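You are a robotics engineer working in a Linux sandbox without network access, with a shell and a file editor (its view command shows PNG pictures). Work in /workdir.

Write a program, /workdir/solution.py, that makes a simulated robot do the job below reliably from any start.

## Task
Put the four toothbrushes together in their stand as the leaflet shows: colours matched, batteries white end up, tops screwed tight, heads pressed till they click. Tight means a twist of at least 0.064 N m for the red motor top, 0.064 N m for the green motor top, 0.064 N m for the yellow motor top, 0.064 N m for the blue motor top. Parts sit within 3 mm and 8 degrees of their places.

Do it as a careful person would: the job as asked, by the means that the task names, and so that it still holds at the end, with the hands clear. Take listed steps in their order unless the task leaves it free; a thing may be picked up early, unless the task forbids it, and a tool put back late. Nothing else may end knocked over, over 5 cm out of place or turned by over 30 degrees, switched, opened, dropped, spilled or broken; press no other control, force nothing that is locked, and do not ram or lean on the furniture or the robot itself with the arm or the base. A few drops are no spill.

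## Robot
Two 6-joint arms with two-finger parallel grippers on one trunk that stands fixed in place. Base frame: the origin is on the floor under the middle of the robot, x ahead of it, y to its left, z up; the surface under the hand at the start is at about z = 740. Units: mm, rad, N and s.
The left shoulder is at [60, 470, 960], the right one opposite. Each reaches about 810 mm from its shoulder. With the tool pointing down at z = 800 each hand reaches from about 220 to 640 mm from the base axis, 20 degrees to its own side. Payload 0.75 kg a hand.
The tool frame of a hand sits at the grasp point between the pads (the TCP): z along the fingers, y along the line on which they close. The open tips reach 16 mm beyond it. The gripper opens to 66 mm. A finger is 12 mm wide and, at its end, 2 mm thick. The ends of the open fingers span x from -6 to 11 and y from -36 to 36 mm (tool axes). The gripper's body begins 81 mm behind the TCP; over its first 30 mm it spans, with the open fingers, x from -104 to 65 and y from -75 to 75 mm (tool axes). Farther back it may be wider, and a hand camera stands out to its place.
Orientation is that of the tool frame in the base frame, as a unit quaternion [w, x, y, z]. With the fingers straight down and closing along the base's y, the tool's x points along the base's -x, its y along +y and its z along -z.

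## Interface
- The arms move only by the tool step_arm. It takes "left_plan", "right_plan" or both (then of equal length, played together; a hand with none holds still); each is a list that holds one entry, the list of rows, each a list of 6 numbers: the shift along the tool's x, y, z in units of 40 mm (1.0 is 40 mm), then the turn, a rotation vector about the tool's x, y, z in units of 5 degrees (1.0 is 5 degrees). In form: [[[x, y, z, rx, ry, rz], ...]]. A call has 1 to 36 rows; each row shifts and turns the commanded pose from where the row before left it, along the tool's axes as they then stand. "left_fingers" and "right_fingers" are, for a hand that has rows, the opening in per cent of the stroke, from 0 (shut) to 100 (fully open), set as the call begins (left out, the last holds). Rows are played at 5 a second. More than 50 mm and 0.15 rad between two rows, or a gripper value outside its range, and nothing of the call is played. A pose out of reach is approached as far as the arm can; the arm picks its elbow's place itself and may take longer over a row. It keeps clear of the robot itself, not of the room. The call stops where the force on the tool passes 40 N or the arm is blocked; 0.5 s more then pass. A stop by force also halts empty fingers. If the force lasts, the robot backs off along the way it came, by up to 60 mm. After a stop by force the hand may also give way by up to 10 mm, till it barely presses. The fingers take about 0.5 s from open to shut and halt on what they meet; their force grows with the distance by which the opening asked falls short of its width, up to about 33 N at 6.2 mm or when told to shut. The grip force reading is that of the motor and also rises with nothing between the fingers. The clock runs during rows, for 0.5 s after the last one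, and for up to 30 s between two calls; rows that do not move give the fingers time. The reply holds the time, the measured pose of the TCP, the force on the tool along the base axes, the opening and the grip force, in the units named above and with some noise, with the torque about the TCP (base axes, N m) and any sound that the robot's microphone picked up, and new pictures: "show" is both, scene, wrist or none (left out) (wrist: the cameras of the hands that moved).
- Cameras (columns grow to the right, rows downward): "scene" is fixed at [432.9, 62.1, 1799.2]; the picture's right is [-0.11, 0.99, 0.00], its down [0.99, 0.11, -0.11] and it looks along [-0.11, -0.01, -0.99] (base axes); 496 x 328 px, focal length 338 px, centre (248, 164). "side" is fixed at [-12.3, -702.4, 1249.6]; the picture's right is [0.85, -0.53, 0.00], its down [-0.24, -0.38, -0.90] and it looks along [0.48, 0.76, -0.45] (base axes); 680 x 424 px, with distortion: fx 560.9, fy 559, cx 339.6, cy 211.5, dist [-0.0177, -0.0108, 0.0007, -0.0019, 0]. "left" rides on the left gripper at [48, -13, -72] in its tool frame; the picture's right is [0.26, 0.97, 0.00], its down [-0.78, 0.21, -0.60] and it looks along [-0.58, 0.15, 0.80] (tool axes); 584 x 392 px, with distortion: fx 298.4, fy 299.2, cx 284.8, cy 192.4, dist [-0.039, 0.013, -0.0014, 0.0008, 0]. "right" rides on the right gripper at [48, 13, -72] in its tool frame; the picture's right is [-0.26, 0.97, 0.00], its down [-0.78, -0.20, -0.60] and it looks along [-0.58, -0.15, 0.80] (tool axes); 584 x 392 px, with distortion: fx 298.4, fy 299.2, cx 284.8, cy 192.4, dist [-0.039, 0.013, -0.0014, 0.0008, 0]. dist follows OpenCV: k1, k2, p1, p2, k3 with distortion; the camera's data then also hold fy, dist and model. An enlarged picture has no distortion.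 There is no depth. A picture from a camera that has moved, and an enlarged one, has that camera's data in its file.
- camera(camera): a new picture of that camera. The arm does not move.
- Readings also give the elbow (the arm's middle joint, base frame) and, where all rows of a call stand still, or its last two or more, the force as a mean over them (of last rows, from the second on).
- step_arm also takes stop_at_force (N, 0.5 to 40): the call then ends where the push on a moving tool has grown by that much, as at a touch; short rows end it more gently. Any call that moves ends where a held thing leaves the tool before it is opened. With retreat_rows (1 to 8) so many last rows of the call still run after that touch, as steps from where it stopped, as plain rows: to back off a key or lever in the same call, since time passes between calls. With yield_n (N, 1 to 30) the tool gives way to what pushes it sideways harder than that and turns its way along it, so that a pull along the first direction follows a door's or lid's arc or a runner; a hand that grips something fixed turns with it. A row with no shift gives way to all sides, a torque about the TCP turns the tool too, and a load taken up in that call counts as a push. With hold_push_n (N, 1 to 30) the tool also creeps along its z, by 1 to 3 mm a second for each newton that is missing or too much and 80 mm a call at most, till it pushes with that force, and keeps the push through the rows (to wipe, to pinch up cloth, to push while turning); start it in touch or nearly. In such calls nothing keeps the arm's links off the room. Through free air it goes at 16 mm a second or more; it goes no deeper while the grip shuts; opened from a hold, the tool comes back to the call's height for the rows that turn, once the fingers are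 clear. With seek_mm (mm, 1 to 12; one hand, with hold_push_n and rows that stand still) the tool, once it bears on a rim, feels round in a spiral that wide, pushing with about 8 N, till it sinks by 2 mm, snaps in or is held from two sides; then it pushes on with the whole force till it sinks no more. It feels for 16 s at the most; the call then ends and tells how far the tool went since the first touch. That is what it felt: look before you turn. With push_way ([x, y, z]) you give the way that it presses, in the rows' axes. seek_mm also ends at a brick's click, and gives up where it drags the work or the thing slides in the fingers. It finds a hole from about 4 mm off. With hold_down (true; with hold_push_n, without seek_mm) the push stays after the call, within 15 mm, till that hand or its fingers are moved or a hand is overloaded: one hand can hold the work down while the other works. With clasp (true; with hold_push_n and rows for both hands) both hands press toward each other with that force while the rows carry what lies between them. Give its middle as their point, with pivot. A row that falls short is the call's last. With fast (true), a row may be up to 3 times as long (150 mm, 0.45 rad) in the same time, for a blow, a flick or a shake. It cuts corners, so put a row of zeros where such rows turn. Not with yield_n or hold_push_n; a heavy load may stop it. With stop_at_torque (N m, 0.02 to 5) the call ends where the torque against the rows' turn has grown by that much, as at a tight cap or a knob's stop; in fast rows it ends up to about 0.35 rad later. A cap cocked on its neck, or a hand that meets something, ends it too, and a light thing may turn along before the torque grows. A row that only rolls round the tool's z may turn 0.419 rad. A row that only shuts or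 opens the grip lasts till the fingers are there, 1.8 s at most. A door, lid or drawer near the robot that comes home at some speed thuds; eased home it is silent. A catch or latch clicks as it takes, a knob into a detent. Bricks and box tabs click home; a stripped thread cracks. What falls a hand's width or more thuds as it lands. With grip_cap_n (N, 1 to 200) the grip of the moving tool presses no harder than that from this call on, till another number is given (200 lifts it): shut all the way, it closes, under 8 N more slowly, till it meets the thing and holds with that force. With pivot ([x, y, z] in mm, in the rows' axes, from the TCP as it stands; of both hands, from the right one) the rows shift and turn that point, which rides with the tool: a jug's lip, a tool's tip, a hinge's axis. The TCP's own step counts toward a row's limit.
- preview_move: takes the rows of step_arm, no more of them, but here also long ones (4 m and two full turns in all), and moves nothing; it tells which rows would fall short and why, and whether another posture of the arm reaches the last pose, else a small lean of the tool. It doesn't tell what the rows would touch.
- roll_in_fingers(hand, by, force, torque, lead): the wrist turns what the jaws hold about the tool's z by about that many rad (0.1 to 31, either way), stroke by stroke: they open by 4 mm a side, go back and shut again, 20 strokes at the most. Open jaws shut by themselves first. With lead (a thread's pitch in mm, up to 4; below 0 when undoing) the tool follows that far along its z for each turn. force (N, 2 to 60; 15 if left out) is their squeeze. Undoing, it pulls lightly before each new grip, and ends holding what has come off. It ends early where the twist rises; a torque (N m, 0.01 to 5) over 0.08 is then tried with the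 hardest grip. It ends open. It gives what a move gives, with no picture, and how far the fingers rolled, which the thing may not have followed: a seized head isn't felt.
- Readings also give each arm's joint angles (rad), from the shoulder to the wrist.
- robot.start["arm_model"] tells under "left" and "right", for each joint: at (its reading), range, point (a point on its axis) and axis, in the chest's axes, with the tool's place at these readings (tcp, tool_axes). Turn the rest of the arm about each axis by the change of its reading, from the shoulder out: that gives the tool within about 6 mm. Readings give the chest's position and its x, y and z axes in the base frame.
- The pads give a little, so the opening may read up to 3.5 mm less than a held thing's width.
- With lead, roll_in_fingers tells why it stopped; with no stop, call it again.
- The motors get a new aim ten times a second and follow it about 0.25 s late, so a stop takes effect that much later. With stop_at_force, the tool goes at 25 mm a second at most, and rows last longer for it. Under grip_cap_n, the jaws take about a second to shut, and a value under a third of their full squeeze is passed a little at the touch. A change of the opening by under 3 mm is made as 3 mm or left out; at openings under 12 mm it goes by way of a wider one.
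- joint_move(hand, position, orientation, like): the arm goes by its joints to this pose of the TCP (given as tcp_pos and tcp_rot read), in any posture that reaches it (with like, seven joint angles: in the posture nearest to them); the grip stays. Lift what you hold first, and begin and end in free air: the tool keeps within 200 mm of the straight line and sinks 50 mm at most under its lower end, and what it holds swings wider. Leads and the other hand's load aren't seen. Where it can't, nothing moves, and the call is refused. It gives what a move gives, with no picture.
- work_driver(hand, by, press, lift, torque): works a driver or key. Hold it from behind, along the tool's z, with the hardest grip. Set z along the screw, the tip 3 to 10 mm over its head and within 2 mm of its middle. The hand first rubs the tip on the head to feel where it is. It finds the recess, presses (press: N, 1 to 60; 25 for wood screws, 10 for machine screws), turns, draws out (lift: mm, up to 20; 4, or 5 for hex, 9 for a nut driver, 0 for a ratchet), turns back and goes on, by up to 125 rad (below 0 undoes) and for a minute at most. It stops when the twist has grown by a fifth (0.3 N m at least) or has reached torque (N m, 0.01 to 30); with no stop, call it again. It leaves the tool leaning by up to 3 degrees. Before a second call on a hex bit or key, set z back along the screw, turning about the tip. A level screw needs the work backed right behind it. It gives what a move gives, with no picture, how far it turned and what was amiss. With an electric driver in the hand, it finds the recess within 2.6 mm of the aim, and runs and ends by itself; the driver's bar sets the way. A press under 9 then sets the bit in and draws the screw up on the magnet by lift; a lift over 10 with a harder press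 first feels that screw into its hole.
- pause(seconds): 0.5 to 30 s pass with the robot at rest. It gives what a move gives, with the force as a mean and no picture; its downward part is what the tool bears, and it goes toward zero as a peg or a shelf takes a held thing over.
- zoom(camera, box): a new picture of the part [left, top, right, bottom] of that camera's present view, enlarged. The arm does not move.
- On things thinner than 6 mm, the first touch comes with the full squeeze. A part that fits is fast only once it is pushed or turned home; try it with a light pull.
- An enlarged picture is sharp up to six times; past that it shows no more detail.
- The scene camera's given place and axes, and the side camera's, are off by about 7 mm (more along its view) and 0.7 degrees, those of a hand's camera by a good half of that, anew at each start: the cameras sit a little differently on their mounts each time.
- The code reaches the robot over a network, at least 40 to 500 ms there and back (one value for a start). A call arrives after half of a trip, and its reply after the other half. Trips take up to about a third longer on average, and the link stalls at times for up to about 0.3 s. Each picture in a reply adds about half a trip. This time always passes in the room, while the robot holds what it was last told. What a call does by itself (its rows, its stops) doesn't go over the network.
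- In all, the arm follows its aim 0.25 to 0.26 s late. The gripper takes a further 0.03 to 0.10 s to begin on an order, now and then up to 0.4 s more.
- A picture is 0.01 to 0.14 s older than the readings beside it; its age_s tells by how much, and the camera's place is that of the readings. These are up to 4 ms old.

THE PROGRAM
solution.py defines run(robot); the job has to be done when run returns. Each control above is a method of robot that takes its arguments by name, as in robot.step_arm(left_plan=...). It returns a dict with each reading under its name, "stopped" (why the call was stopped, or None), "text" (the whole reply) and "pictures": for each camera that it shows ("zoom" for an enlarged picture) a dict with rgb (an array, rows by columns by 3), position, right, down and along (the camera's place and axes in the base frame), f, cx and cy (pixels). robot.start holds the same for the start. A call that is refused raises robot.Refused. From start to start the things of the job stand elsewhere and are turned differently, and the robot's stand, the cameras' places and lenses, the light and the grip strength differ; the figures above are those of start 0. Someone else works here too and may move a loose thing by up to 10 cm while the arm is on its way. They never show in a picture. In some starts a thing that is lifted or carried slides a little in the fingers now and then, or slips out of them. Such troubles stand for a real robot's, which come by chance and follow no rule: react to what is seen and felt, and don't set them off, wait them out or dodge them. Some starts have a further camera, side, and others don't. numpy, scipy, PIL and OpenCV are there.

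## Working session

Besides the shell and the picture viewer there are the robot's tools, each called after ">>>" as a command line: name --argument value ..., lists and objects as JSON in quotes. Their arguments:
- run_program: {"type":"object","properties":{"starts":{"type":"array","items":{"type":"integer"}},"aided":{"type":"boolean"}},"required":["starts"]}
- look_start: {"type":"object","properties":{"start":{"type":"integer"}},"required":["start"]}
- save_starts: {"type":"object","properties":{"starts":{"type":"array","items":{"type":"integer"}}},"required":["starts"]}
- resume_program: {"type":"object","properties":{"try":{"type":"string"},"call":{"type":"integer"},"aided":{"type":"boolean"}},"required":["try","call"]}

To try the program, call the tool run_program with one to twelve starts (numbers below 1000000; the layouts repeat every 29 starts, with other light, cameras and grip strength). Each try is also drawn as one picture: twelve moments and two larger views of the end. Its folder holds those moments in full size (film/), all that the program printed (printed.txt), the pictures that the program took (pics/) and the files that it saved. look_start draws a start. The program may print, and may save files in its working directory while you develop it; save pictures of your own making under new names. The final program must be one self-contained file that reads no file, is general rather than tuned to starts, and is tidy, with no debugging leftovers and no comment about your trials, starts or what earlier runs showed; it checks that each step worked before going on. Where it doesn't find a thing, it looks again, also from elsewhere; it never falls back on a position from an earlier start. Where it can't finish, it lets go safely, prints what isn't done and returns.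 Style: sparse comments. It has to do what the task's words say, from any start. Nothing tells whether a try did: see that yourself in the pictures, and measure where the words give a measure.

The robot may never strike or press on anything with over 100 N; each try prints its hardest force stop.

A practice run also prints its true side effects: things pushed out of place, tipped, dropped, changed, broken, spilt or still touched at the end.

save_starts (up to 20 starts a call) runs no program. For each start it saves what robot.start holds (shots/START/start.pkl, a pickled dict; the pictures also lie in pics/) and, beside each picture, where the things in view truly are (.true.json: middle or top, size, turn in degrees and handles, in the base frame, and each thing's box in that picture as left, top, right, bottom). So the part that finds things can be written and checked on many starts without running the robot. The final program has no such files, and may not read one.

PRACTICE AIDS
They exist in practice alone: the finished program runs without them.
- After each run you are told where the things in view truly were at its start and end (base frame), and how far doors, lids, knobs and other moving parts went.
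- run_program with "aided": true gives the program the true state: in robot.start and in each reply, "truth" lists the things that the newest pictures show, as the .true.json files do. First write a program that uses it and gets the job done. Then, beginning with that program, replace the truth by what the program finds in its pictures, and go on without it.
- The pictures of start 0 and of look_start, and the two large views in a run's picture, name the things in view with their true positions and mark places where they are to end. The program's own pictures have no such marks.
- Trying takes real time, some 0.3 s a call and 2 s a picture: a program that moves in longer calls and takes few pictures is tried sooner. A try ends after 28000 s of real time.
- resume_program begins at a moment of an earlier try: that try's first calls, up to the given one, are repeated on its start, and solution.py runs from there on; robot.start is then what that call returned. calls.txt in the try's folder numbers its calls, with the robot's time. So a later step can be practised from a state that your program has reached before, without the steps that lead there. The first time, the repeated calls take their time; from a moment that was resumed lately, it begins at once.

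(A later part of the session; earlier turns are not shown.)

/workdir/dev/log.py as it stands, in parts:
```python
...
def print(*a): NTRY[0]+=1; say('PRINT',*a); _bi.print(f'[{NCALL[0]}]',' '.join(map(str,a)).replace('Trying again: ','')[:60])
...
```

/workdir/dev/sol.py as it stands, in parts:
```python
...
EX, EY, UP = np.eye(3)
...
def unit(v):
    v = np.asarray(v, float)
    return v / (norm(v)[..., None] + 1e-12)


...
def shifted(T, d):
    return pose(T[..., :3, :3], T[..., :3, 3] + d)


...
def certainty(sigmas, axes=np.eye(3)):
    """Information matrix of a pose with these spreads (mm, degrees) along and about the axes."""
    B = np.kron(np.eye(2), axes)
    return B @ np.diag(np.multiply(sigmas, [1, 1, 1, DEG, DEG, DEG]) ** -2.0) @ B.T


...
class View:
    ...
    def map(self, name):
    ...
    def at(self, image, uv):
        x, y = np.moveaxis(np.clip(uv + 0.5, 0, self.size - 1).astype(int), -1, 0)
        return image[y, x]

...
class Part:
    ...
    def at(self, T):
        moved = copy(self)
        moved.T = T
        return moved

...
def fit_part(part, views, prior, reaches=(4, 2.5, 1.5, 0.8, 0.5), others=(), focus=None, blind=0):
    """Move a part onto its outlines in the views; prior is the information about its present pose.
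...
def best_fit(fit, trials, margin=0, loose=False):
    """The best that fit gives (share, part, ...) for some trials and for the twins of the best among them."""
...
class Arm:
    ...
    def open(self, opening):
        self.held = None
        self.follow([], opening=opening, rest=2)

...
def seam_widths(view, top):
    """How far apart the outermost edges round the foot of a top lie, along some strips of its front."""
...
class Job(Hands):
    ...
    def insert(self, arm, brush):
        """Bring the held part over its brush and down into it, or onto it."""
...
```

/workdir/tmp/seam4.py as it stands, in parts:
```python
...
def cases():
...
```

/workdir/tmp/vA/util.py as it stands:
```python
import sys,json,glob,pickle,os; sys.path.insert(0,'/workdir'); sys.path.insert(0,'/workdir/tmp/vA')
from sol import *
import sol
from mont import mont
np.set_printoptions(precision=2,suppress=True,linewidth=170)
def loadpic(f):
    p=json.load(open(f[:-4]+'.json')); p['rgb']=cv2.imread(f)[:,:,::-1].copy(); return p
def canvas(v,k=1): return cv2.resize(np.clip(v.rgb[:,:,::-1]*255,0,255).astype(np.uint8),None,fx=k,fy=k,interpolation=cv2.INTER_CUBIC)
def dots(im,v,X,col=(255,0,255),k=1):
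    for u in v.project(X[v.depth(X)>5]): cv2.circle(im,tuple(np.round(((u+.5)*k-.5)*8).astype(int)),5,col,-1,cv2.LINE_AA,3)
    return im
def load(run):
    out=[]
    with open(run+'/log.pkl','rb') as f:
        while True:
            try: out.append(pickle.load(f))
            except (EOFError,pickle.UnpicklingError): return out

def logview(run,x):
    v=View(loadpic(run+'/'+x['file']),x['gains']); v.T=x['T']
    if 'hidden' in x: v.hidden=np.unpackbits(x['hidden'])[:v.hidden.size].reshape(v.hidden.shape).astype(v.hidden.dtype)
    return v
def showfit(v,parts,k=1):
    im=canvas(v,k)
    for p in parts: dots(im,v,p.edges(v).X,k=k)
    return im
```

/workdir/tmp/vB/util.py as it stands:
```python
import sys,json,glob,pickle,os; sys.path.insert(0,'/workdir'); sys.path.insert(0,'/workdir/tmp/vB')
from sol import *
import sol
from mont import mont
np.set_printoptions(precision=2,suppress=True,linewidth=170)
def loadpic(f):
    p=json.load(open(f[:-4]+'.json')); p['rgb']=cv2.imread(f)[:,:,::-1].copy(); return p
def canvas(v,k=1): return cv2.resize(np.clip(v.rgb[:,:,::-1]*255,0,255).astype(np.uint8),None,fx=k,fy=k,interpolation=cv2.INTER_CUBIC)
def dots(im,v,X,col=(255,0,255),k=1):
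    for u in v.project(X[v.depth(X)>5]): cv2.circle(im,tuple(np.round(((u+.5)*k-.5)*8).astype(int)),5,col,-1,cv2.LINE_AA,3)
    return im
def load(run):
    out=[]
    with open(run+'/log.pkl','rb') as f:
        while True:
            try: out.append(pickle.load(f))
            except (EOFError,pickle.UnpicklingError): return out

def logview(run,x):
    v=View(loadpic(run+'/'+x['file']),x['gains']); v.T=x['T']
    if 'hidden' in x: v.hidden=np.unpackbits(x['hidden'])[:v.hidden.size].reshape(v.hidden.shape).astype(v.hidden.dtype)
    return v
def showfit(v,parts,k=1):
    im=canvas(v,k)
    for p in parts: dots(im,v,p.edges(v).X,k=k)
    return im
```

View /workdir/tmp/m.png

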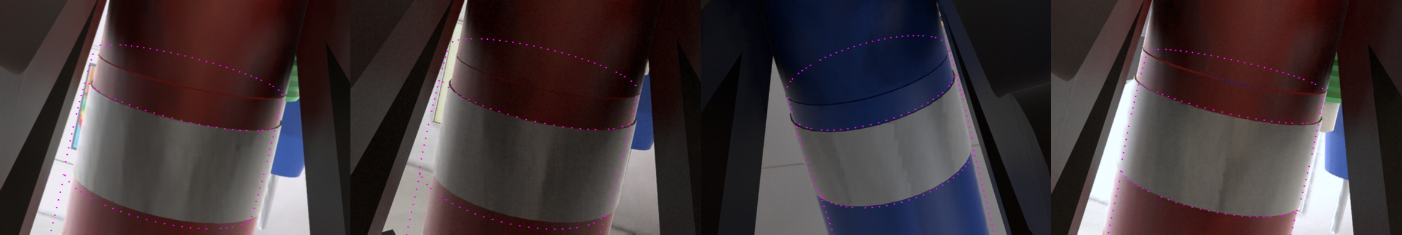

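```bash
cd /workdir/dev; export OMP_NUM_THREADS=1 OPENBLAS_NUM_THREADS=1; cat > ../tmp/seam5.py <<'E'
import sys; sys.path.insert(0,'/workdir/tmp')
from seam4 import *
R=[]
for S,n,res,v,top in cases():
    P=certainty([1,1,4,.5,.5,1]); row=[]
    for dz0 in (0,-3,-6):
      T0=shifted(top.T,dz0*UP)
      for reaches,lifts in (((6,3,1.5,.8,.5),[0]),((2,1.5,1,.7,.5),[0,-2,2,4,6]),((1.5,1.5,1,.7,.5),[0,-2,2,4,6])):
        sh,b=best_fit(lambda t:(fit_part(t,[v],P,reaches),t),map(top.at,shifted(T0,np.outer(lifts,UP))),0.02)
        w=seam_widths(v,b); row+=[sh,np.median(w) if len(w)>2 else -1]
    R.append(row)
R=np.array(R); print(len(R))
for k in range(0,R.shape[1],2): print(np.sort(R[:,k])[:7],np.median(R[:,k]).round(2),'gaps',np.sort(R[:,k+1])[[0,1,-5,-4,-3,-2,-1]])
E
python3 ../tmp/seam5.py
```

```text
23
[0.2  0.2  0.34 0.35 0.41 0.47 0.48] 0.63 gaps [0.18 0.18 0.24 0.24 0.24 0.24 0.28]
[0.34 0.34 0.35 0.37 0.43 0.49 0.57] 0.63 gaps [0.16 0.18 0.24 0.24 0.24 0.24 0.28]
[0.33 0.35 0.38 0.43 0.49 0.5  0.57] 0.63 gaps [0.18 0.2  0.24 0.24 0.24 0.24 0.28]
[0.11 0.2  0.21 0.22 0.25 0.26 0.3 ] 0.47 gaps [0.   0.1  0.24 0.24 0.24 0.24 0.28]
[0.34 0.36 0.38 0.42 0.48 0.49 0.49] 0.63 gaps [0.16 0.2  0.24 0.24 0.24 0.26 0.28]
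[0.34 0.36 0.37 0.42 0.49 0.5  0.57] 0.63 gaps [0.16 0.2  0.24 0.24 0.24 0.24 0.28]
[0.14 0.22 0.23 0.23 0.23 0.24 0.25] 0.28 gaps [0.  0.  0.  0.  0.  0.2 0.2]
[0.33 0.36 0.36 0.36 0.43 0.47 0.49] 0.63 gaps [0.18 0.2  0.24 0.24 0.24 0.28 0.28]
[0.32 0.35 0.38 0.43 0.47 0.49 0.57] 0.62 gaps [0.18 0.2  0.24 0.24 0.24 0.28 0.28]
```

```bash
cd /workdir && grep -n "def seam" -A28 src/70_job.py && cat tmp/seam5.py && sed -n 1,60p tmp/seam4.py
```

```text
219:    def seam(self, holder, top):
220-        """The gap between a top and its handle, as the hand that holds the handle sees it."""
221-        close = self.eyes.close_up(holder, swollen(top.hull()[:64], 10))
222-        seen = fit_part(top, [close], certainty([1, 1, 4, 0.5, 0.5, 1]), (6, 3, 1.5, 0.8, 0.5)) > 0.25
223-        widths = seam_widths(close, top)
224-        if not seen or len(widths) < 3:
225-            raise Trouble(f'the foot of the {top} is not seen')
226-        return np.median(widths)
227-
228-    def choose(self, kind, brush):
229-        """The loose part that goes on a brush next."""
230-        for _ in range(3):
231-            while self.stale:
232-                self.survey()
233-            parts = [p for p in self.world.parts if p.kind == kind and p.colour not in set(COLOURS) - {brush.colour}]
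234-            if parts:
235-                side = np.sign(brush.foot[1] - self.world.stand.T[1, 3])
236-                return max(parts, key=lambda part: (self.world.perched(part), side * part.middle[1]))
237-            self.stale = True
238-        raise Trouble(f'no {kind} for the {brush} is to be found')
239-
240-    def straighten(self, arm, goal):
241-        """Bring a held part that is on its brush, and the brush with it, upright over the hole."""
242-        part = arm.held
243-        axes = goal[:3, :3] if part.kind == 'head' else turn_onto(part.axis, UP) @ part.T[:3, :3]
244-        arm.line(pose(axes, np.r_[goal[:2, 3], part.point(0)[2]]) @ inv(arm.hold), 3, rest=1, free=False)
245-
246-    def place(self, part, brush, avoid):
247-        """Take a part and let it go on a brush. Gives the hand that is free to watch."""
import sys; sys.path.insert(0,'/workdir/tmp')
from seam4 import *
R=[]
for S,n,res,v,top in cases():
    P=certainty([1,1,4,.5,.5,1]); row=[]
    for dz0 in (0,-3,-6):
      T0=shifted(top.T,dz0*UP)
      for reaches,lifts in (((6,3,1.5,.8,.5),[0]),((2,1.5,1,.7,.5),[0,-2,2,4,6]),((1.5,1.5,1,.7,.5),[0,-2,2,4,6])):
        sh,b=best_fit(lambda t:(fit_part(t,[v],P,reaches),t),map(top.at,shifted(T0,np.outer(lifts,UP))),0.02)
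        w=seam_widths(v,b); row+=[sh,np.median(w) if len(w)>2 else -1]
    R.append(row)
R=np.array(R); print(len(R))
for k in range(0,R.shape[1],2): print(np.sort(R[:,k])[:7],np.median(R[:,k]).round(2),'gaps',np.sort(R[:,k+1])[[0,1,-5,-4,-3,-2,-1]])
import sys; sys.path.insert(0,'/workdir/dev')
from util import *
import re
def cases():
  for run in sorted(glob.glob('/workdir/runs/044_*')):
    txt=open(run+'/log.txt').read(); L={x['n']:x for x in load(run) if x['kind']=='call'}
    for m in re.finditer(r'\[(\d+) \d+s\] === tighten (\w+).*\n.*hold (\w+)(?:.*\n)*?.*nudge \[(.*?)\]\n.*align \w+ \[(.*?)\].*\n(?:.*\n)*?\[(\d+) \d+s\] +(top z|!! seam)',txt):
        s,n=int(m[1]),int(m[6])
        if n-s>14: continue
        job=Job.__new__(Job); job.__dict__.update(pickle.load(open(f'{run}/state_{s}.pkl','rb'))); renew(job)
        job.link.readings=L[n-1]['r']; a=job.arms[m[3]=='right']; a.nudge=np.array(m[4].split(),float)+np.array(m[5].split(),float)
        v=job.eyes.plain_view(a,loadpic(run+'/pics/'+L[n]['file'])); b=job.world.brushes[m[2]]
        yield run[-3:],n,m[7],v,Part('top',b.colour,job.on(b,SEAT['top']))
if __name__=='__main__':
  ims=[]
  for S,n,res,v,top in cases():
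    T=top.T; sh=fit_part(top,[v],certainty([1,1,4,.5,.5,1]),(6,3,1.5,.8,.5)); w=seam_widths(v,top)
    if sh<.55 or res!='top z':
        print(S,n,top,res,round(sh,2),twist(T,top.T,T[:3,3])[:3],len(w),np.median(w).round(2)); ims.append(showfit(v,[top]))
  cv2.imwrite('/workdir/tmp/m.png',cv2.resize(np.hstack(ims[:4]),None,fx=.6,fy=.6))
```

```bash
cd /workdir && grep -n "def best_fit" -A16 src/*.py; grep -n "def shifted" -A6 src/*.py; grep -n "def fit_part" -A22 src/*.py; grep -n "def seam_widths" -A32 src/*.py; grep -n "def certainty" -A6 src/*.py; grep -n "    def at" -A8 src/*.py
```

```text
src/30_parts.py:247:def best_fit(fit, trials, margin=0, loose=False):
src/30_parts.py-248-    """The best that fit gives (share, part, ...) for some trials and for the twins of the best among them."""
src/30_parts.py-249-    best = None
src/30_parts.py-250-    for trial in trials:
src/30_parts.py-251-        result = fit(trial)
src/30_parts.py-252-        best = result if best is None or result[0] > best[0] + margin else best
src/30_parts.py-253-    twin = max(map(fit, best[1].twins(loose)), key=lambda result: result[0], default=best)
src/30_parts.py-254-    return twin if twin[0] > best[0] + 0.05 else best
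src/10_geometry.py:94:def shifted(T, d):
src/10_geometry.py-95-    return pose(T[..., :3, :3], T[..., :3, 3] + d)
src/10_geometry.py-96-
src/10_geometry.py-97-
src/10_geometry.py-98-def twisted(T, d, about):
src/10_geometry.py-99-    """T shifted by d[:3] and turned by d[3:] about a point, in base axes."""
src/10_geometry.py-100-    R = exp_rot(d[3:])
src/30_parts.py:206:def fit_part(part, views, prior, reaches=(4, 2.5, 1.5, 0.8, 0.5), others=(), focus=None, blind=0):
src/30_parts.py-207-    """Move a part onto its outlines in the views; prior is the information about its present pose.
src/30_parts.py-208-    Outlines may swell a little, far ones do not tell the range of the point at the height focus, and
src/30_parts.py-209-    each of several views may slip by its doubt. Gives the share of the edges that are in place."""
src/30_parts.py-210-    start, masks = part.T, [np.zeros_like(view.hidden) for view in views]
src/30_parts.py-211-    for view, mask in zip(views, masks):
src/30_parts.py-212-        for other in others:
src/30_parts.py-213-            nearer = norm(other.middle - view.eye) < norm(part.middle - view.eye)
src/30_parts.py-214-            if other is not part and (nearer or other.colour == part.colour):
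src/30_parts.py-215-                other.paint(view, mask, 2)
src/30_parts.py-216-    sights = [part.point(part.length / 2 if focus is None else focus) - view.eye for view in views]
src/30_parts.py-217-    errors = np.zeros((len(views), 5))
src/30_parts.py-218-    for reach in reaches:
src/30_parts.py-219-        T, about = part.T, part.middle
src/30_parts.py-220-        H, g = prior.copy(), prior @ twist(T, start, about)
src/30_parts.py-221-        counts, sums = [], []
src/30_parts.py-222-        for view, mask, sight, error in zip(views, masks, sights, errors):
src/30_parts.py-223-            scale = view.f / max(view.depth(about), 25)
src/30_parts.py-224-            pixels = np.clip(reach * scale, 2, 40)
src/30_parts.py-225-            part.T = shifted(T, error[:3] + error[4] * unit(sight))
src/30_parts.py-226-            edges = part.edges(view)
src/30_parts.py-227-            edges.keep(view.at(mask, view.project(edges.X)) == 0)
src/30_parts.py-228-            offset, J, count = edges.search(view, pixels, about)
src/50_finding.py:233:def seam_widths(view, top):
src/50_finding.py-234-    """How far apart the outermost edges round the foot of a top lie, along some strips of its front."""
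src/50_finding.py-235-    x, y, _ = apply(inv(top.T), view.eye)
src/50_finding.py-236-    out, heights = rot_z(np.arctan2(y, x) + np.linspace(-45, 45, 120) * DEG)[..., 0], np.arange(-7, 2, 0.04)
src/50_finding.py-237-    uv = view.project(apply(top.T, 12.9 * out[:, None] + np.outer(heights, UP)))
src/50_finding.py-238-    tone = np.log(np.maximum(sample(view.rgb, uv), 0) + 0.03).reshape(10, 12, -1, 3).mean(1)
src/50_finding.py-239-    shown = view.shows(uv).reshape(10, 12, -1).all(1)
src/50_finding.py-240-    widths = []
src/50_finding.py-241-    for slope, seen in zip(norm(gaussian_filter1d(tone, 1.4, axis=1, order=1)) * shown, shown):
src/50_finding.py-242-        if seen[heights > -2].all():
src/50_finding.py-243-            level = max(0.45 * slope.max(), 5 * np.median(slope[seen]))
src/50_finding.py-244-            edges = (slope > level) & (slope >= np.roll(slope, 1)) & (slope >= np.roll(slope, -1))
src/50_finding.py-245-            widths.append(np.ptp(heights[edges]) if edges.any() else 0)
src/50_finding.py-246-    return widths
src/50_finding.py-247-
src/50_finding.py-248-
src/50_finding.py-249-def slides(arm, views, others):
src/50_finding.py-250-    """Poses between the fingers that explain the colours in the views, the best first."""
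src/50_finding.py-251-    part, evidence, found = arm.held, Evidence(views, others), []
src/50_finding.py-252-    X, normals, names = part.surface()
src/50_finding.py-253-    X, pad = X - part.length / 2 * UP, apply(arm.T, 9 * UP)
src/50_finding.py-254-    for tip in np.arange(-96, 97, 12) * DEG:
src/50_finding.py-255-        R = arm.T[:3, :3] @ rot_y(tip) @ arm.hold[:3, :3]
src/50_finding.py-256-        reach = np.array([WIDTH[part.kind] / 2 + 3, part.length / 2 + 6])
src/50_finding.py-257-        steps = grid(*np.c_[-reach, reach], 2.5)
src/50_finding.py-258-        middles = pad + steps[:, :2] @ [np.cross(arm.T[:3, 1], R[:, 2]), R[:, 2]]
src/50_finding.py-259-        score = np.prod([evidence.share(name, middles, X[names == name] @ R.T, normals[names == name] @ R.T)
src/50_finding.py-260-                         for name in set(names)], 0)
src/50_finding.py-261-        found += [(score[k], pose(R, middles[k] - part.length / 2 * R[:, 2])) for k in np.argsort(-score)[[0, 6]]]
src/50_finding.py-262-    return [T for _, T in sorted(found, key=lambda guess: -guess[0])[:8]]
src/10_geometry.py:117:def certainty(sigmas, axes=np.eye(3)):
src/10_geometry.py-118-    """Information matrix of a pose with these spreads (mm, degrees) along and about the axes."""
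src/10_geometry.py-119-    B = np.kron(np.eye(2), axes)
src/10_geometry.py-120-    return B @ np.diag(np.multiply(sigmas, [1, 1, 1, DEG, DEG, DEG]) ** -2.0) @ B.T
src/10_geometry.py-121-
src/10_geometry.py-122-
src/10_geometry.py-123-def ramp(x, lo, hi):
src/20_vision.py:93:    def at(self, image, uv):
src/20_vision.py-94-        x, y = np.moveaxis(np.clip(uv + 0.5, 0, self.size - 1).astype(int), -1, 0)
src/20_vision.py-95-        return image[y, x]
src/20_vision.py-96-
src/20_vision.py-97-    def paint(self, mask, X, grow=0):
src/20_vision.py-98-        """Fill the convex outline of the points X in a mask."""
src/20_vision.py-99-        X = X[self.depth(X) > 4]
src/20_vision.py-100-        if len(X) > 2:
src/20_vision.py-101-            hull = cv2.convexHull(np.round(self.project(X) * 8).astype(np.int32))
--
src/30_parts.py:134:    def at(self, T):
src/30_parts.py-135-        moved = copy(self)
src/30_parts.py-136-        moved.T = T
src/30_parts.py-137-        return moved
src/30_parts.py-138-
src/30_parts.py-139-    def distance(self, X):
src/30_parts.py-140-        return np.min([solid.distance(self.T, X) for solid in self.solids], 0)
src/30_parts.py-141-
src/30_parts.py-142-    def balls(self, T):
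--
src/70_job.py:285:    def attempt(self, step, *arguments, tries=6):
src/70_job.py-286-        for count in range(tries):
src/70_job.py-287-            try:
src/70_job.py-288-                return step(*arguments)
src/70_job.py-289-            except FAILURES as trouble:
src/70_job.py-290-                print(f'Trying again: {trouble}.' if count + 1 < tries else f'Giving up: {trouble}.')
src/70_job.py-291-                self.let_go()
src/70_job.py-292-        raise Trouble('a step failed every time')
src/70_job.py-293-
```

```bash
cd /workdir && cat src/70_job.py
```

```text
# ---------------------------------------------------------------- the job

class Job(Hands):
    """The steps of the leaflet."""

    def on(self, brush, height):
        return pose(self.world.stand.T[:3, :3], brush.point(height))

    def align(self, arm, view, brush, height):
        """Shift a view, and its hand, so that a brush is seen in its place near a height."""
        trial, ray = copy(brush), unit(brush.point(height) - view.eye)
        trial.covered = max(brush.covered, FLOOR + min(height, SEAT['ring']) - 45)
        prior = block_diag(np.linalg.inv(arm.doubt + 0.3 * np.eye(3)), 1e8 * np.eye(3))
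        others = self.world.things(brush) + [brush.newcomer] * ('top' in brush.kinds and bool(brush.newcomer))
        share = brush.solids and fit_part(trial, [view], prior, (6, 4, 2.5, 1.5, 0.8, 0.5), others, height, blind=30)
        shift = brush.point(height) - trial.point(height)
        if not share or share < (0.56 if arm.held else 0.45) or norm(shift) > 3 + np.sqrt(3 * np.trace(arm.doubt)):
            arm.doubt = arm.doubt + 0.3 * np.eye(3)
            return False
        view.T = shifted(view.T, shift)
        arm.correct(shift)
        arm.doubt = 0.04 * np.eye(3) + ray @ arm.doubt @ ray * np.outer(ray, ray)
        return True

    def sight(self, arm, brush, views=None, touched=False):
        """Measure where the held part is over a brush, in a view of each hand. False if it is not seen.
        A brush that is touched may lean, and is no landmark then."""
        part = arm.held
        X = np.vstack([swollen(part.hull(), 5), circle(brush.point(ENTRY[part.kind] - 25), 17)[0]])
        views = views or {hand: self.eyes.close_up(hand, X) for hand in self.arms}
        arm.doubt = arm.doubt + touched * np.eye(3)
        for hand, view in () if touched else views.items():
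            self.align(hand, view, brush, ENTRY[part.kind])
        return self.see_held(arm, views[arm], views[self.other(arm)], [brush] if brush.solids else [])

    def over(self, arm, brush, gap, aside=0 * EX, lean=0 * EX):
        """The tool's pose with which the held part is some way over its entry."""
        T = self.on(brush, ENTRY[arm.held.kind] + gap)
        return twisted(T, np.r_[aside, lean], T[:3, 3]) @ inv(arm.hold)

    def askew(self, arm, brush):
        T = self.over(arm, brush, 0)
        return self.world.cost(arm, T, arm.reading('gripper_width'), PLACING[:2], [arm.held]) == np.inf

    def entered(self, part, brush):
        """Whether the held part has found its way in. A head that misses the shaft goes too far."""
        if part.kind == 'head':
            return self.link.clicked or -10.7 < gap_of(part) < -2.5
        depth = {'top': 2, 'handle': 24}.get(part.kind, 12)
        return gap_of(part) < -depth and brush.under(part.point(0)) and (part.kind != 'top' or part.axis[2] > 0.988)

    def offer(self, arm, brush, tried):
        """Set the held part on its entry, twice at the most, while the other hand watches from a new side."""
        part, spy, over = arm.held, self.other(arm), partial(self.over, arm, brush)
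        kind, entry, clear = part.kind, ENTRY[part.kind], brush.proud(part.kind)
        fall = 4 + int(entry - min(RELEASE[kind], entry - 3)) // 3
        lean = plan_draw(self.world, arm, self.on(brush, entry), failed=brush.draws)[1]
        poses = [arm.T, over(clear + 10, lean=lean), over(RELEASE[kind] - entry)]
        view = self.watch(spy, brush.point(entry + 5), [brush, part], poses, tried)
        tried.append(view.eye)
        seen = self.sight(arm, brush, {spy: view, arm: self.view(arm)})
        for again in (len(tried) > 1, True):
            if self.askew(arm, brush):
                raise Trouble(f'the {part} has slid too far in the fingers')
            way, lean = plan_draw(self.world, arm, self.on(brush, entry), spy.bulk(), brush.draws)
            before, beyond = np.outer(DRAW[kind], way) - 0.7 * arm.outward(brush.foot)
            brush.draws.append(way)
            if lean.any() or abs(gap_of(part) - clear - 22) > 8 or not brush.under(part.point(0), 6):
                arm.line(over(clear + 16, lean=lean), 6)
            arm.line(over(clear + 7, lean=lean), 4, rest=2)
            if not self.sight(arm, brush) and not seen:
                raise Trouble(f'the {part} is not seen in the fingers')
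            arm.settle(over(clear + 3.5, before * (not clear), lean), 2.5, 1 if lean.any() else 0.7, 2)
            if clear:
                # the top first passes over the battery, which then keeps it from straying
                arm.line(over(3.5, lean=lean), 2, rest=1, free=False)
                arm.line(over(3, before, lean), 2, free=False)
            if not clear or gap_of(part) < 5.3:
                arm.line(over(-1.5, before, lean), 2, free=False)
                if lean.any():
                    arm.draw([over(-1, beyond, lean), over(-1, beyond * 0.7), over(-1)], fall)
                else:
                    arm.bear_down(2.5, rest=fall)
                if not self.entered(part, brush) and kind != 'head' and (again or not clear):
                    arm.bear_down(4, rest=3, seek_mm=3)
                if clear:
                    self.sight(arm, brush, touched=True)
                if self.entered(part, brush):
                    return
            arm.line(shifted(arm.T, (clear + 16 - gap_of(part)) * UP), 6)
        raise Trouble(f'the {part} does not go in')

    def insert(self, arm, brush):
        """Bring the held part over its brush and down into it, or onto it."""
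        part, clear, tried = arm.held, brush.proud(arm.held.kind), []
        self.link.clicked = False
        for left in (2, 1, 0):
            self.travel(arm, self.over(arm, brush, clear + 26))
            try:
                return self.offer(arm, brush, tried)
            except Trouble:
                held = arm.reading('gripper_width') > 2
                if held and self.entered(part, brush):
                    return
                if not (held and left) or self.askew(arm, brush):
                    raise
            arm.line(shifted(arm.T, max(clear + 26 - gap_of(part), 0) * UP), 8)

    def glimpse(self, spy, brush):
        """Seek the part that was let go on a brush in a close view. Gives how far it is off its seat, or None."""
        seat = self.on(brush, SEAT[brush.newcomer.kind])
        part, others = brush.newcomer.at(seat), self.world.things(brush)
        part.covered = FLOOR + {'handle': 29, 'battery': 81, 'ring': SEAT['ring'] + 2}.get(part.kind, 0)
        close = self.eyes.close_up(spy, swollen(np.vstack([part.hull(), part.point(-20)]), 12))
        self.align(spy, close, brush, SEAT[part.kind])
        upright, entry = shifted(seat, np.outer([0, 5, 10, 16], UP)), self.on(brush, ENTRY[part.kind])
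        leaning = [twisted(upright[1], np.r_[0 * way, way], brush.foot) for way in circle(0, 5 * DEG, count=8)[0]]
        cocked = [entry @ pose(exp_rot(way)) for tilt in (18, 36) for way in circle(0, tilt * DEG, count=tilt // 3)[0]]
        stages = (upright, 0.8, 0.5, 4), (leaning, 3, 2, 4), (cocked, 3, 8, 12)
        for poses, shift, lean, reach in stages[:{'handle': 3, 'top': 3, 'head': 2}.get(part.kind, 1)]:
            prior, reaches = certainty([shift, shift, 3, lean, lean, 15]), np.geomspace(reach, 0.5, 4 + reach // 3)
            share, best = best_fit(lambda trial: (fit_part(trial, [close], prior, reaches, others), trial),
                                   map(part.at, poses), 0.03)
            if share > 0.48:
                brush.newcomer.T = best.T
                return np.abs(twist(seat, best.T, seat[:3, 3]))

    def sits(self, kind, offsets):
        if not offsets:
            return kind == 'head' and self.link.clicked
        off = np.median(offsets, 0)
        high = {'top': 8.5, 'head': 3 if self.link.clicked else 1.6}.get(kind, 3)
        upright = norm(off[:2]) < 4 and norm(off[3:5]) < 8 * DEG
        return upright and off[2] < high and (kind != 'head' or off[5] < 5.5 * DEG)

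    def inspect(self, spy, brush):
        """Look at the part that was let go on a brush, if need be from more sides. True if it sits right."""
        part, world, seen = brush.newcomer, self.world, False
        world.parts = [other for other in world.parts if not brush.bears(other)]
        for _ in range(4):
            if brush.eyes or np.abs(spy.q - PARK).max() < 0.3:
                spy = self.other(spy) if len(brush.eyes) % 2 else spy
                self.park(self.other(spy))
                self.watch(spy, brush.point(max(SEAT[part.kind] + 15, ENTRY[part.kind] + 5)), [brush], tried=brush.eyes)
            brush.eyes.append(apply(spy.T, spy.camera[:3, 3]))
            off = self.glimpse(spy, brush)
            if off is not None:
                seen, brush.offsets = True, brush.offsets + [off]
                if len(brush.offsets) > 1 or self.sits(part.kind, brush.offsets):
                    break
        if self.sits(part.kind, brush.offsets):
            self.loose.remove((part.kind, part.colour))
            brush.add(part.kind)
            return True
        world.parts += [part] * seen
        self.stale = self.stale or not seen
        return False

    def turn_top(self, brush, stroke, alone):
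        """Take the top of a brush and turn it clockwise, one stroke each time that this is resumed."""
        arm, opening = stroke.arm, WIDTH['top'] + 10
        poses = pose(p=brush.foot - 1.2 * alone * arm.outward(brush.foot)) @ stroke.poses
        view = self.view(arm, self.travel(arm, backed(poses[0], 60), alone, opening=opening, rest=2, show='wrist'))
        self.align(arm, view, brush, SEAT['top'] + 20)
        arm.settle(backed(poses[0], 38), 10, 2.5, 9, poses[0][:3, 2])
        path = list(arm.solve_all(poses)[0])
        while True:
            arm.settle(poses[0], 10, 1.5 if alone else 3, 4)
            arm.close(WIDTH['top'], 200 if alone else 15)
            if alone:
                arm.bear_down(3, thinned(path, arm.q - path[0]))
            else:
                arm.follow(thinned(path, arm.q - path[0]), rest=1, free=False)
            arm.open(opening)
            yield stroke.sweep
            arm.follow(thinned(path[::-1]))

    def run_down(self, brush):
        """Screw a top down with one hand; at the end the handle turns along."""
        stroke = min((plan_stroke(self.world, arm, brush) for arm in self.arms), key=by_cost)
        if stroke.poses is not None:
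            turned = 0
            for sweep in self.turn_top(brush, stroke, True):
                turned += sweep
                if turned > 6.3 * np.pi:
                    break
            self.withdraw(stroke.arm, distance=55, prefer=-stroke.arm.T[:3, 2])
        brush.slack = 1

    def tighten(self, brush):
        """Hold the handle and turn the top till the seam is shut and the fingers only slip on it."""
        holder, hold, stroke = plan_hold(self.world, self.arms, brush)
        T = pose(p=brush.foot) @ hold
        view = self.view(holder, self.travel(holder, backed(T, 55), opening=WIDTH['handle'] + 8, rest=2, show='wrist'))
        self.align(holder, view, brush, SEAT['top'])
        holder.settle(backed(T, 22), 10, 1.5, 3, T[:3, 2])
        holder.settle(T, 8, 1.2, 2.5, T[:3, 2])
        holder.close(WIDTH['handle'])
        top = Part('top', brush.colour, self.on(brush, SEAT['top']))
        gaps, turned = [self.seam(holder, top)], 0
        for sweep in self.turn_top(brush, stroke, False):
            turned += sweep
            if turned > 110 * DEG:
                gaps, turned = gaps + [self.seam(holder, top)], 0
                if gaps[-2] - gaps[-1] < 0.1:
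                    break
        tight = gaps[-1] < 0.5 and holder.grips(WIDTH['handle'])
        self.withdraw(stroke.arm, distance=55, prefer=-stroke.arm.T[:3, 2])
        self.park(stroke.arm)
        holder.open(WIDTH['handle'] + 8)
        self.withdraw(holder, distance=55, prefer=-holder.T[:3, 2])
        if not tight:
            self.run_down(brush)
            raise Trouble(f'the {top} is not tight')
        brush.slack = 0

    def seam(self, holder, top):
        """The gap between a top and its handle, as the hand that holds the handle sees it."""
        close = self.eyes.close_up(holder, swollen(top.hull()[:64], 10))
        seen = fit_part(top, [close], certainty([1, 1, 4, 0.5, 0.5, 1]), (6, 3, 1.5, 0.8, 0.5)) > 0.25
        widths = seam_widths(close, top)
        if not seen or len(widths) < 3:
            raise Trouble(f'the foot of the {top} is not seen')
        return np.median(widths)

    def choose(self, kind, brush):
        """The loose part that goes on a brush next."""
        for _ in range(3):
            while self.stale:
                self.survey()
            parts = [p for p in self.world.parts if p.kind == kind and p.colour not in set(COLOURS) - {brush.colour}]
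            if parts:
                side = np.sign(brush.foot[1] - self.world.stand.T[1, 3])
                return max(parts, key=lambda part: (self.world.perched(part), side * part.middle[1]))
            self.stale = True
        raise Trouble(f'no {kind} for the {brush} is to be found')

    def straighten(self, arm, goal):
        """Bring a held part that is on its brush, and the brush with it, upright over the hole."""
        part = arm.held
        axes = goal[:3, :3] if part.kind == 'head' else turn_onto(part.axis, UP) @ part.T[:3, :3]
        arm.line(pose(axes, np.r_[goal[:2, 3], part.point(0)[2]]) @ inv(arm.hold), 3, rest=1, free=False)

    def place(self, part, brush, avoid):
        """Take a part and let it go on a brush. Gives the hand that is free to watch."""
        goal = self.on(brush, RELEASE[part.kind])
        for _ in range(4):
            move = self.grip(part, goal, avoid)
            arm, brush.newcomer = move.arm, None
            # a top or a head that is on already would lift the brush, so it is put right where it is
            stuck = (part.kind in ('top', 'head') and gap_of(part) < -2 and brush.under(part.middle, 20)
                     and part.axis[2] > 0.98)
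            if stuck:
                self.link.clicked = self.link.clicked and part.point(0)[2] < goal[2, 3] + 2.5
                break
            self.withdraw(arm, prefer=UP * (20 if abs(part.axis[2]) > 0.95 or brush.bears(part) else 1))
            if move.final:
                self.insert(arm, brush)
                break
            self.set_down(arm, move.goal, move.opening)
        else:
            raise Trouble(f'no grip on the {part} suits its place')
        if stuck or part.kind != 'handle' and not brush.under(part.point(0), 3):
            self.straighten(arm, goal)
        self.world.parts.remove(part)
        brush.receive(part)
        arm.held = None
        if part.kind == 'head':
            arm.press(range(8, 37, 4), part.point(0)[2] - goal[2, 3] + 5)
        arm.open(move.opening)
        self.withdraw(arm, distance=55, prefer=20 * UP)
        return self.other(arm)

    def mount(self, kind, brush, avoid):
        """Put the next part on a brush, and see that it sits right."""
        if any(arm.held for arm in self.arms):
            raise Trouble('a hand is not free')
        if brush.newcomer and self.inspect(self.arms[0], brush):
            return
        if not self.inspect(self.place(self.choose(kind, brush), brush, avoid), brush):
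            raise Trouble(f'the {brush.newcomer} is not in its place')

    def attempt(self, step, *arguments, tries=6):
        for count in range(tries):
            try:
                return step(*arguments)
            except FAILURES as trouble:
                print(f'Trying again: {trouble}.' if count + 1 < tries else f'Giving up: {trouble}.')
                self.let_go()
        raise Trouble('a step failed every time')

    def hardship(self, kind, brush):
        try:
            return Planner(self.world, self.arms, self.choose(kind, brush)).plan(self.on(brush, RELEASE[kind])).cost
        except FAILURES:
            return np.inf

    def assemble(self):
        brushes = [self.world.brushes[self.world.stand.colours[k]] for k in (0, 3, 2, 1)]
        for kind in SEAT:
            while waiting := [brush for brush in brushes if kind not in brush.kinds or brush.slack]:
                brush = max(waiting, key=lambda brush: brush.slack)
                if brush.slack:
                    self.attempt(self.run_down if brush.slack > 1 else self.tighten, brush)
                    continue
                if self.hardship(kind, brush) > 14:
                    brush = min(waiting, key=lambda brush: self.hardship(kind, brush))
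                self.attempt(self.mount, kind, brush, [])

    def report(self):
        if self.world is None:
            return print('Not done: all four toothbrushes.')
        for brush in self.world.brushes.values():
            missing = [kind for kind in SEAT if kind not in brush.kinds] + ['tightening'] * bool(brush.slack)
            if missing:
                print(f'Not done on the {brush}: {", ".join(missing)}.')


def gap_of(part):
    """How far the foot of a part is over its entry."""
    return part.point(0)[2] - FLOOR - ENTRY[part.kind]


def thinned(path, offset=0):
    """A path with as few rows as its turns allow."""
    step = 4 if np.abs(np.diff(path, axis=0))[:, :5].max() < 0.01 else 1
    return [q + offset for q in path[step:-1:step] + path[-1:]]


def run(robot):
    job = Job(robot)
    try:
        job.calibrate()
        job.assemble()
        print('All four toothbrushes are put together.')
    except FAILURES as trouble:
        print(f'Stopped: {trouble}.')
        job.report()
    for arm in job.arms if job.world else ():
        try:
            job.park(arm)
        except FAILURES as trouble:
            print(f'The {arm.side} arm stays where it is: {trouble}.')
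```

```bash
cd /workdir && export OMP_NUM_THREADS=1 OPENBLAS_NUM_THREADS=1 && cat > tmp/seam6.py <<'EOF'
import sys; sys.path.insert(0,'/workdir/tmp')
from seam4 import *
R=[]
for S,n,res,v,top in cases():
    P=certainty([1,1,4,.5,.5,1]); row=[]
    side=unit(np.cross(UP,top.middle-v.eye))
    for d in (0*UP,2*side,-2*side,3*side-3*UP):
      T0=shifted(top.T,d)
      for sets in ([(6,0)],[(1.5,l) for l in (0,-2,2,4,6)],[(3,l) for l in (0,-2,2,4,6)],[(r,l) for r in (1.5,5) for l in (0,-2,2,4,6)]):
        best=None
        for r,l in sets:
            t=top.at(shifted(T0,l*UP)); sh=fit_part(t,[v],P,(r,max(1.5,r/2),1,.7,.5))
            if best is None or sh>best[0]+.02: best=sh,t
        w=seam_widths(v,best[1]); row+=[best[0],np.median(w) if len(w)>2 else -1]
    R.append(row)
R=np.array(R); print(len(R))
for k in range(0,R.shape[1],2):
    if k%8==0: print()
    print(np.sort(R[:,k])[:5],np.median(R[:,k]).round(2),'gaps',np.sort(R[:,k+1])[[0,1,-5,-4,-3,-2,-1]])
EOF
time python3 tmp/seam6.py
```

```text
23

[0.2  0.21 0.35 0.38 0.44] 0.63 gaps [0.16 0.18 0.24 0.24 0.24 0.24 0.28]
[0.33 0.35 0.38 0.43 0.49] 0.63 gaps [0.18 0.2  0.24 0.24 0.24 0.24 0.28]
[0.23 0.34 0.4  0.44 0.45] 0.63 gaps [0.16 0.16 0.24 0.24 0.24 0.24 0.28]
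[0.35 0.36 0.4  0.43 0.49] 0.63 gaps [0.18 0.2  0.24 0.24 0.24 0.24 0.28]

[0.17 0.21 0.32 0.44 0.46] 0.61 gaps [0.2  0.2  0.24 0.24 0.28 0.28 0.3 ]
[0.34 0.39 0.42 0.43 0.47] 0.55 gaps [0.16 0.2  0.24 0.24 0.24 0.28 0.28]
[0.32 0.39 0.42 0.46 0.47] 0.62 gaps [0.16 0.2  0.24 0.24 0.28 0.28 0.28]
[0.34 0.46 0.48 0.48 0.54] 0.62 gaps [0.16 0.18 0.24 0.24 0.28 0.28 0.28]

[0.19 0.22 0.24 0.34 0.39] 0.59 gaps [0.16 0.18 0.24 0.24 0.24 0.26 0.3 ]
[0.24 0.29 0.33 0.41 0.44] 0.59 gaps [0.16 0.18 0.24 0.24 0.24 0.28 0.28]
[0.29 0.29 0.29 0.4  0.43] 0.59 gaps [0.18 0.18 0.24 0.24 0.24 0.24 0.3 ]
[0.24 0.29 0.37 0.41 0.44] 0.61 gaps [0.16 0.18 0.24 0.24 0.24 0.26 0.28]

[0.16 0.2  0.24 0.28 0.33] 0.43 gaps [0.   0.   0.22 0.24 0.24 0.24 0.26]
[0.3  0.31 0.32 0.32 0.34] 0.47 gaps [0.   0.18 0.24 0.24 0.24 0.28 0.3 ]
[0.33 0.34 0.35 0.38 0.4 ] 0.58 gaps [0.   0.18 0.22 0.24 0.24 0.28 0.32]
[0.39 0.43 0.45 0.47 0.47] 0.59 gaps [0.   0.2  0.22 0.24 0.24 0.28 0.28]
real	1m39.122s
user	1m37.812s
sys	0m0.233s
```

```bash
cd /workdir && cp -r src tmp/src_044 && python3 - <<'EOF'
f='src/70_job.py'; s=open(f).read()
old="""        seen = fit_part(top, [close], certainty([1, 1, 4, 0.5, 0.5, 1]), (6, 3, 1.5, 0.8, 0.5)) > 0.25
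        widths = seam_widths(close, top)
        if not seen or len(widths) < 3:
"""
new="""        prior, poses = certainty([1, 1, 4, 0.5, 0.5, 1]), shifted(top.T, np.outer([0, -2, 2, 4, 6], UP))
        share, best = best_fit(lambda trial: (fit_part(trial, [close], prior, (1.5, 1.5, 1, 0.7, 0.5)), trial),
                               map(top.at, poses), 0.02)
        widths = seam_widths(close, best)
        if share < 0.25 or len(widths) < 3:
"""
assert old in s
open(f,'w').write(s.replace(old,new))
EOF
grep -n "def twins" -A14 src/30_parts.py; python3 build.py && python3 dev/names.py dev/sol.py; cat build.py
```

```text
127:    def twins(self, loose):
128-        """The part in the other poses in which it looks much the same. A loose handle may be either way up."""
129-        turns = pose(rot_z(np.array([-90, -20, 20, 90, 180]) * DEG)) if self.kind == 'head' else ()
130-        if self.kind == 'handle' and loose:
131-            turns = pose(DOWN, np.outer([80, 70], UP))
132-        return [self.at(self.T @ turn) for turn in turns]
133-
134-    def at(self, T):
135-        moved = copy(self)
136-        moved.T = T
137-        return moved
138-
139-    def distance(self, X):
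140-        return np.min([solid.distance(self.T, X) for solid in self.solids], 0)
141-
unused globals []
unknown attrs ['BACK', 'CELL', 'CORNER', 'HALF', 'HIGH', 'Refused', 'SIZE', '_replace', 'arm', 'final', 'give', 'goal', 'poses', 'start', 'sweep']
long lines 0 lines 2367
import glob,sys
src=''.join(open(f).read() for f in sorted(glob.glob('/workdir/src/*.py')))
open('/workdir/dev/sol.py','w').write(src)
if len(sys.argv)>1:
    extra=''.join('\n'+open('/workdir/dev/'+a).read() for a in sys.argv[1:] if a!='final')
    open('/workdir/solution.py','w').write(src+extra)
```

```bash
cd /workdir && grep -n "Trying again" runs/044_start185/log.txt runs/044_start186/log.txt runs/044_start185/printed.txt runs/044_start186/printed.txt; grep -n '!!' runs/044_start185/log.txt runs/044_start186/log.txt | head
```

```text
runs/044_start185/log.txt:646:[742 1874s] PRINT Trying again: the head is not in its place.
runs/044_start186/log.txt:727:[813 2050s] PRINT Trying again: the head is not in its place.
runs/044_start185/log.txt:645:[742 1874s]  !! mount the head is not in its place
runs/044_start186/log.txt:466:[546 1350s]    !! offer the yellow top does not go in
runs/044_start186/log.txt:576:[686 1740s]    !! offer the blue ring does not go in
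runs/044_start186/log.txt:726:[813 2050s]  !! mount the head is not in its place
```

```bash
cd /workdir && ./lv 044_start185 728 756 | cut -c1-220 | head -70; echo; ./lv 044_start186 800 815 | cut -c1-220 | head -40
```

```text
[735 1856s]  press False [ -1.5  -2.1 -18.1]
[739 1862s]    align left [ 0.   0.4 -0.2] [0.62]
[739 1862s]   glimpse head True [ 0.2 -0.1  4. ] [-0.1  0.1 -4.6] [0.95, 0.95, 0.76, 0.41, 0.69, 0.95, 0.95, 0.77, 0.66] 
[741 1874s]    view 801_right innov [-1.7 -1.2  0.1] nudge [-1.5 -1.2  0.1]
[741 1874s]   watch right from [  10. -176.   74.]
[742 1874s]    align right [0.  0.8 1.4] [0.84]
[742 1874s]   glimpse head True [ 0.2 -0.3  4.5] [-0.3 -0.6 -2.2] [0.68, 0.83, 0.62, 0.33, 0.65, 0.84, 0.8, 0.66, 0.67] 
[742 1874s]  inspect blue brush False
[742 1874s]  !! mount the head is not in its place
[742 1874s] PRINT Trying again: the head is not in its place.
[742 1874s] let_go
[742 1874s] === MOUNT head blue brush
[744 1886s]    view 804_left unlocated
[744 1886s]   watch left from [-170.   43.   67.]
[745 1886s]    align left [-0.1  0.1 -0.2] [0.8]
[745 1886s]   glimpse head True [ 0.  -0.2  4.1] [-0.7 -0.  -4.8] [0.68, 0.74, 0.53, 0.19, 0.51, 0.68, 0.74, 0.54, 0.61] 
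[745 1886s]  inspect blue brush False
[745 1886s]  plan head right cost 4.84 take 40 give 40 open 24.10 tip s 11.64 
[747 1900s]  view 807_right unlocated
[748 1900s]  measure head True moved [-0.5  0.5 -1.2] tilt 1 nudge [0. 0. 0.] [0.8, 0.8, 0.8, 0.2, 0.15, 0.52, 0.79, 0.79] 
[748 1900s]  plan head right cost 4.42 take 40 give 40 open 24.10 tip s 11.64 
[749 1905s]  settle [ 0.  -0.9 -0.9] n 1 bend 1.07
[750 1908s]  settle [-0.1  0.1  1.3] n 1 bend 1.08
[753 1912s]  settle [-1.1  0.6  0.2] n 3 bend 1.06
[754 1913s]  closed 13.00 31.10
[754 1913s]  straighten [ 0.2 -0.5] 1

[806 2034s]  press False [ -1.4  -2.1 -17.6]
[810 2039s]    align left [1.1 0.2 0.2] [0.65]
[810 2039s]   glimpse head True [ 0.2 -0.3  3.7] [-0.4  0.3 -1.7] [0.97, 0.97, 0.61, 0.3, 0.71, 0.97, 0.81, 0.66, 0.67] 
[812 2050s]    view 873_right innov [-0.8  0.6  1.5] nudge [-0.7  0.5  1.2]
[812 2050s]   watch right from [  12. -176.   76.]
[813 2050s]    align right [0.3 0.8 1.5] [0.8]
[813 2050s]   glimpse head True [ 0.4 -0.1  4.7] [-0.4 -0.1  1.1] [0.85, 0.85, 0.69, 0.4, 0.62, 0.86, 0.85, 0.62, 0.67] 
[813 2050s]  inspect blue brush False
[813 2050s]  !! mount the head is not in its place
[813 2050s] PRINT Trying again: the head is not in its place.
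[813 2050s] let_go
[813 2050s] === MOUNT head blue brush
[815 2062s]    view 876_left unlocated
[815 2062s]   watch left from [-162.   69.   69.]
```

```bash
cd /workdir && python3 build.py final && python3 -m py_compile solution.py && wc solution.py && grep -nE "open\(|pickle|imwrite|truth|\.load|import " solution.py | grep -v "arm.open\|holder.open\|def open\|self.open" ; grep -c "#" solution.py; grep -n "#" solution.py; sed -n 1,30p solution.py
```

```text
  2367  15196 118603 solution.py
6:import re
7:from collections import namedtuple
8:from copy import copy
9:from functools import partial
10:from itertools import product
12:import cv2
13:import numpy as np
14:from scipy.linalg import block_diag
15:from scipy.ndimage import distance_transform_edt, gaussian_filter1d
16:from scipy.spatial.transform import Rotation
27
27:# a picture or a pose may also defeat the arithmetic
31:# ---------------------------------------------------------------- geometry
127:# ---------------------------------------------------------------- pictures
129:# hue, half width of the hue band, least saturation
312:# ---------------------------------------------------------------- parts
406:# heights on a brush: where a part's foot enters, where the part is let go and where it ends
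566:# ---------------------------------------------------------------- stand and mat
699:# ---------------------------------------------------------------- the hand's shape
701:# rows of z, half width, thickness, and how far the inner face stands back
733:# ---------------------------------------------------------------- arms
740:# calibration: shift of the base, joint offsets, sag of the joints per N m, camera mount
1068:# ---------------------------------------------------------------- looking
1151:# ---------------------------------------------------------------- finding things
1250:        # only a low corner can stick out with nothing under it
1298:        # the lower flank of a standing part mirrors the table
1413:# ---------------------------------------------------------------- planning
1417:# grips: height on the part's axis, how far the finger tips reach past it, spare opening, cost
1424:# a part is drawn across its entry with a lean, so that its low edge catches: the lean, and from where to where
1427:# straight moves at a grasp: back along the fingers, and up
1522:# an arm takes a part with one grasp; at the goal, the same grasp may have another spin
1524:# an arm turns a top clockwise through these tool poses, given in the axes of the brush
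1664:# ---------------------------------------------------------------- moving about and handling parts
1667:# changes of shoulder and elbow that take the hand up and in
1670:# views in the stand's axes for the left arm: x, y, distance, heading, tilt, roll
2023:# ---------------------------------------------------------------- the job
2097:                # the top first passes over the battery, which then keeps it from straying
2274:            # a top or a head that is on already would lift the brush, so it is put right where it is
"""Assemble four toothbrushes in their stand with two soft arms and their cameras.

The stand serves as the calibration target for arms and cameras. Parts are found by colour and
measured by fitting their outlines. Lengths are in mm; poses are 4x4 matrices in the base frame.
"""
import re
from collections import namedtuple
from copy import copy
from functools import partial
from itertools import product

import cv2
import numpy as np
from scipy.linalg import block_diag
from scipy.ndimage import distance_transform_edt, gaussian_filter1d
from scipy.spatial.transform import Rotation

cv2.setNumThreads(1)
EX, EY, UP = np.eye(3)
DEG = np.pi / 180


class Trouble(Exception):
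    """A step did not work out."""


# a picture or a pose may also defeat the arithmetic
FAILURES = (Trouble, ArithmeticError, LookupError, ValueError, cv2.error)
```

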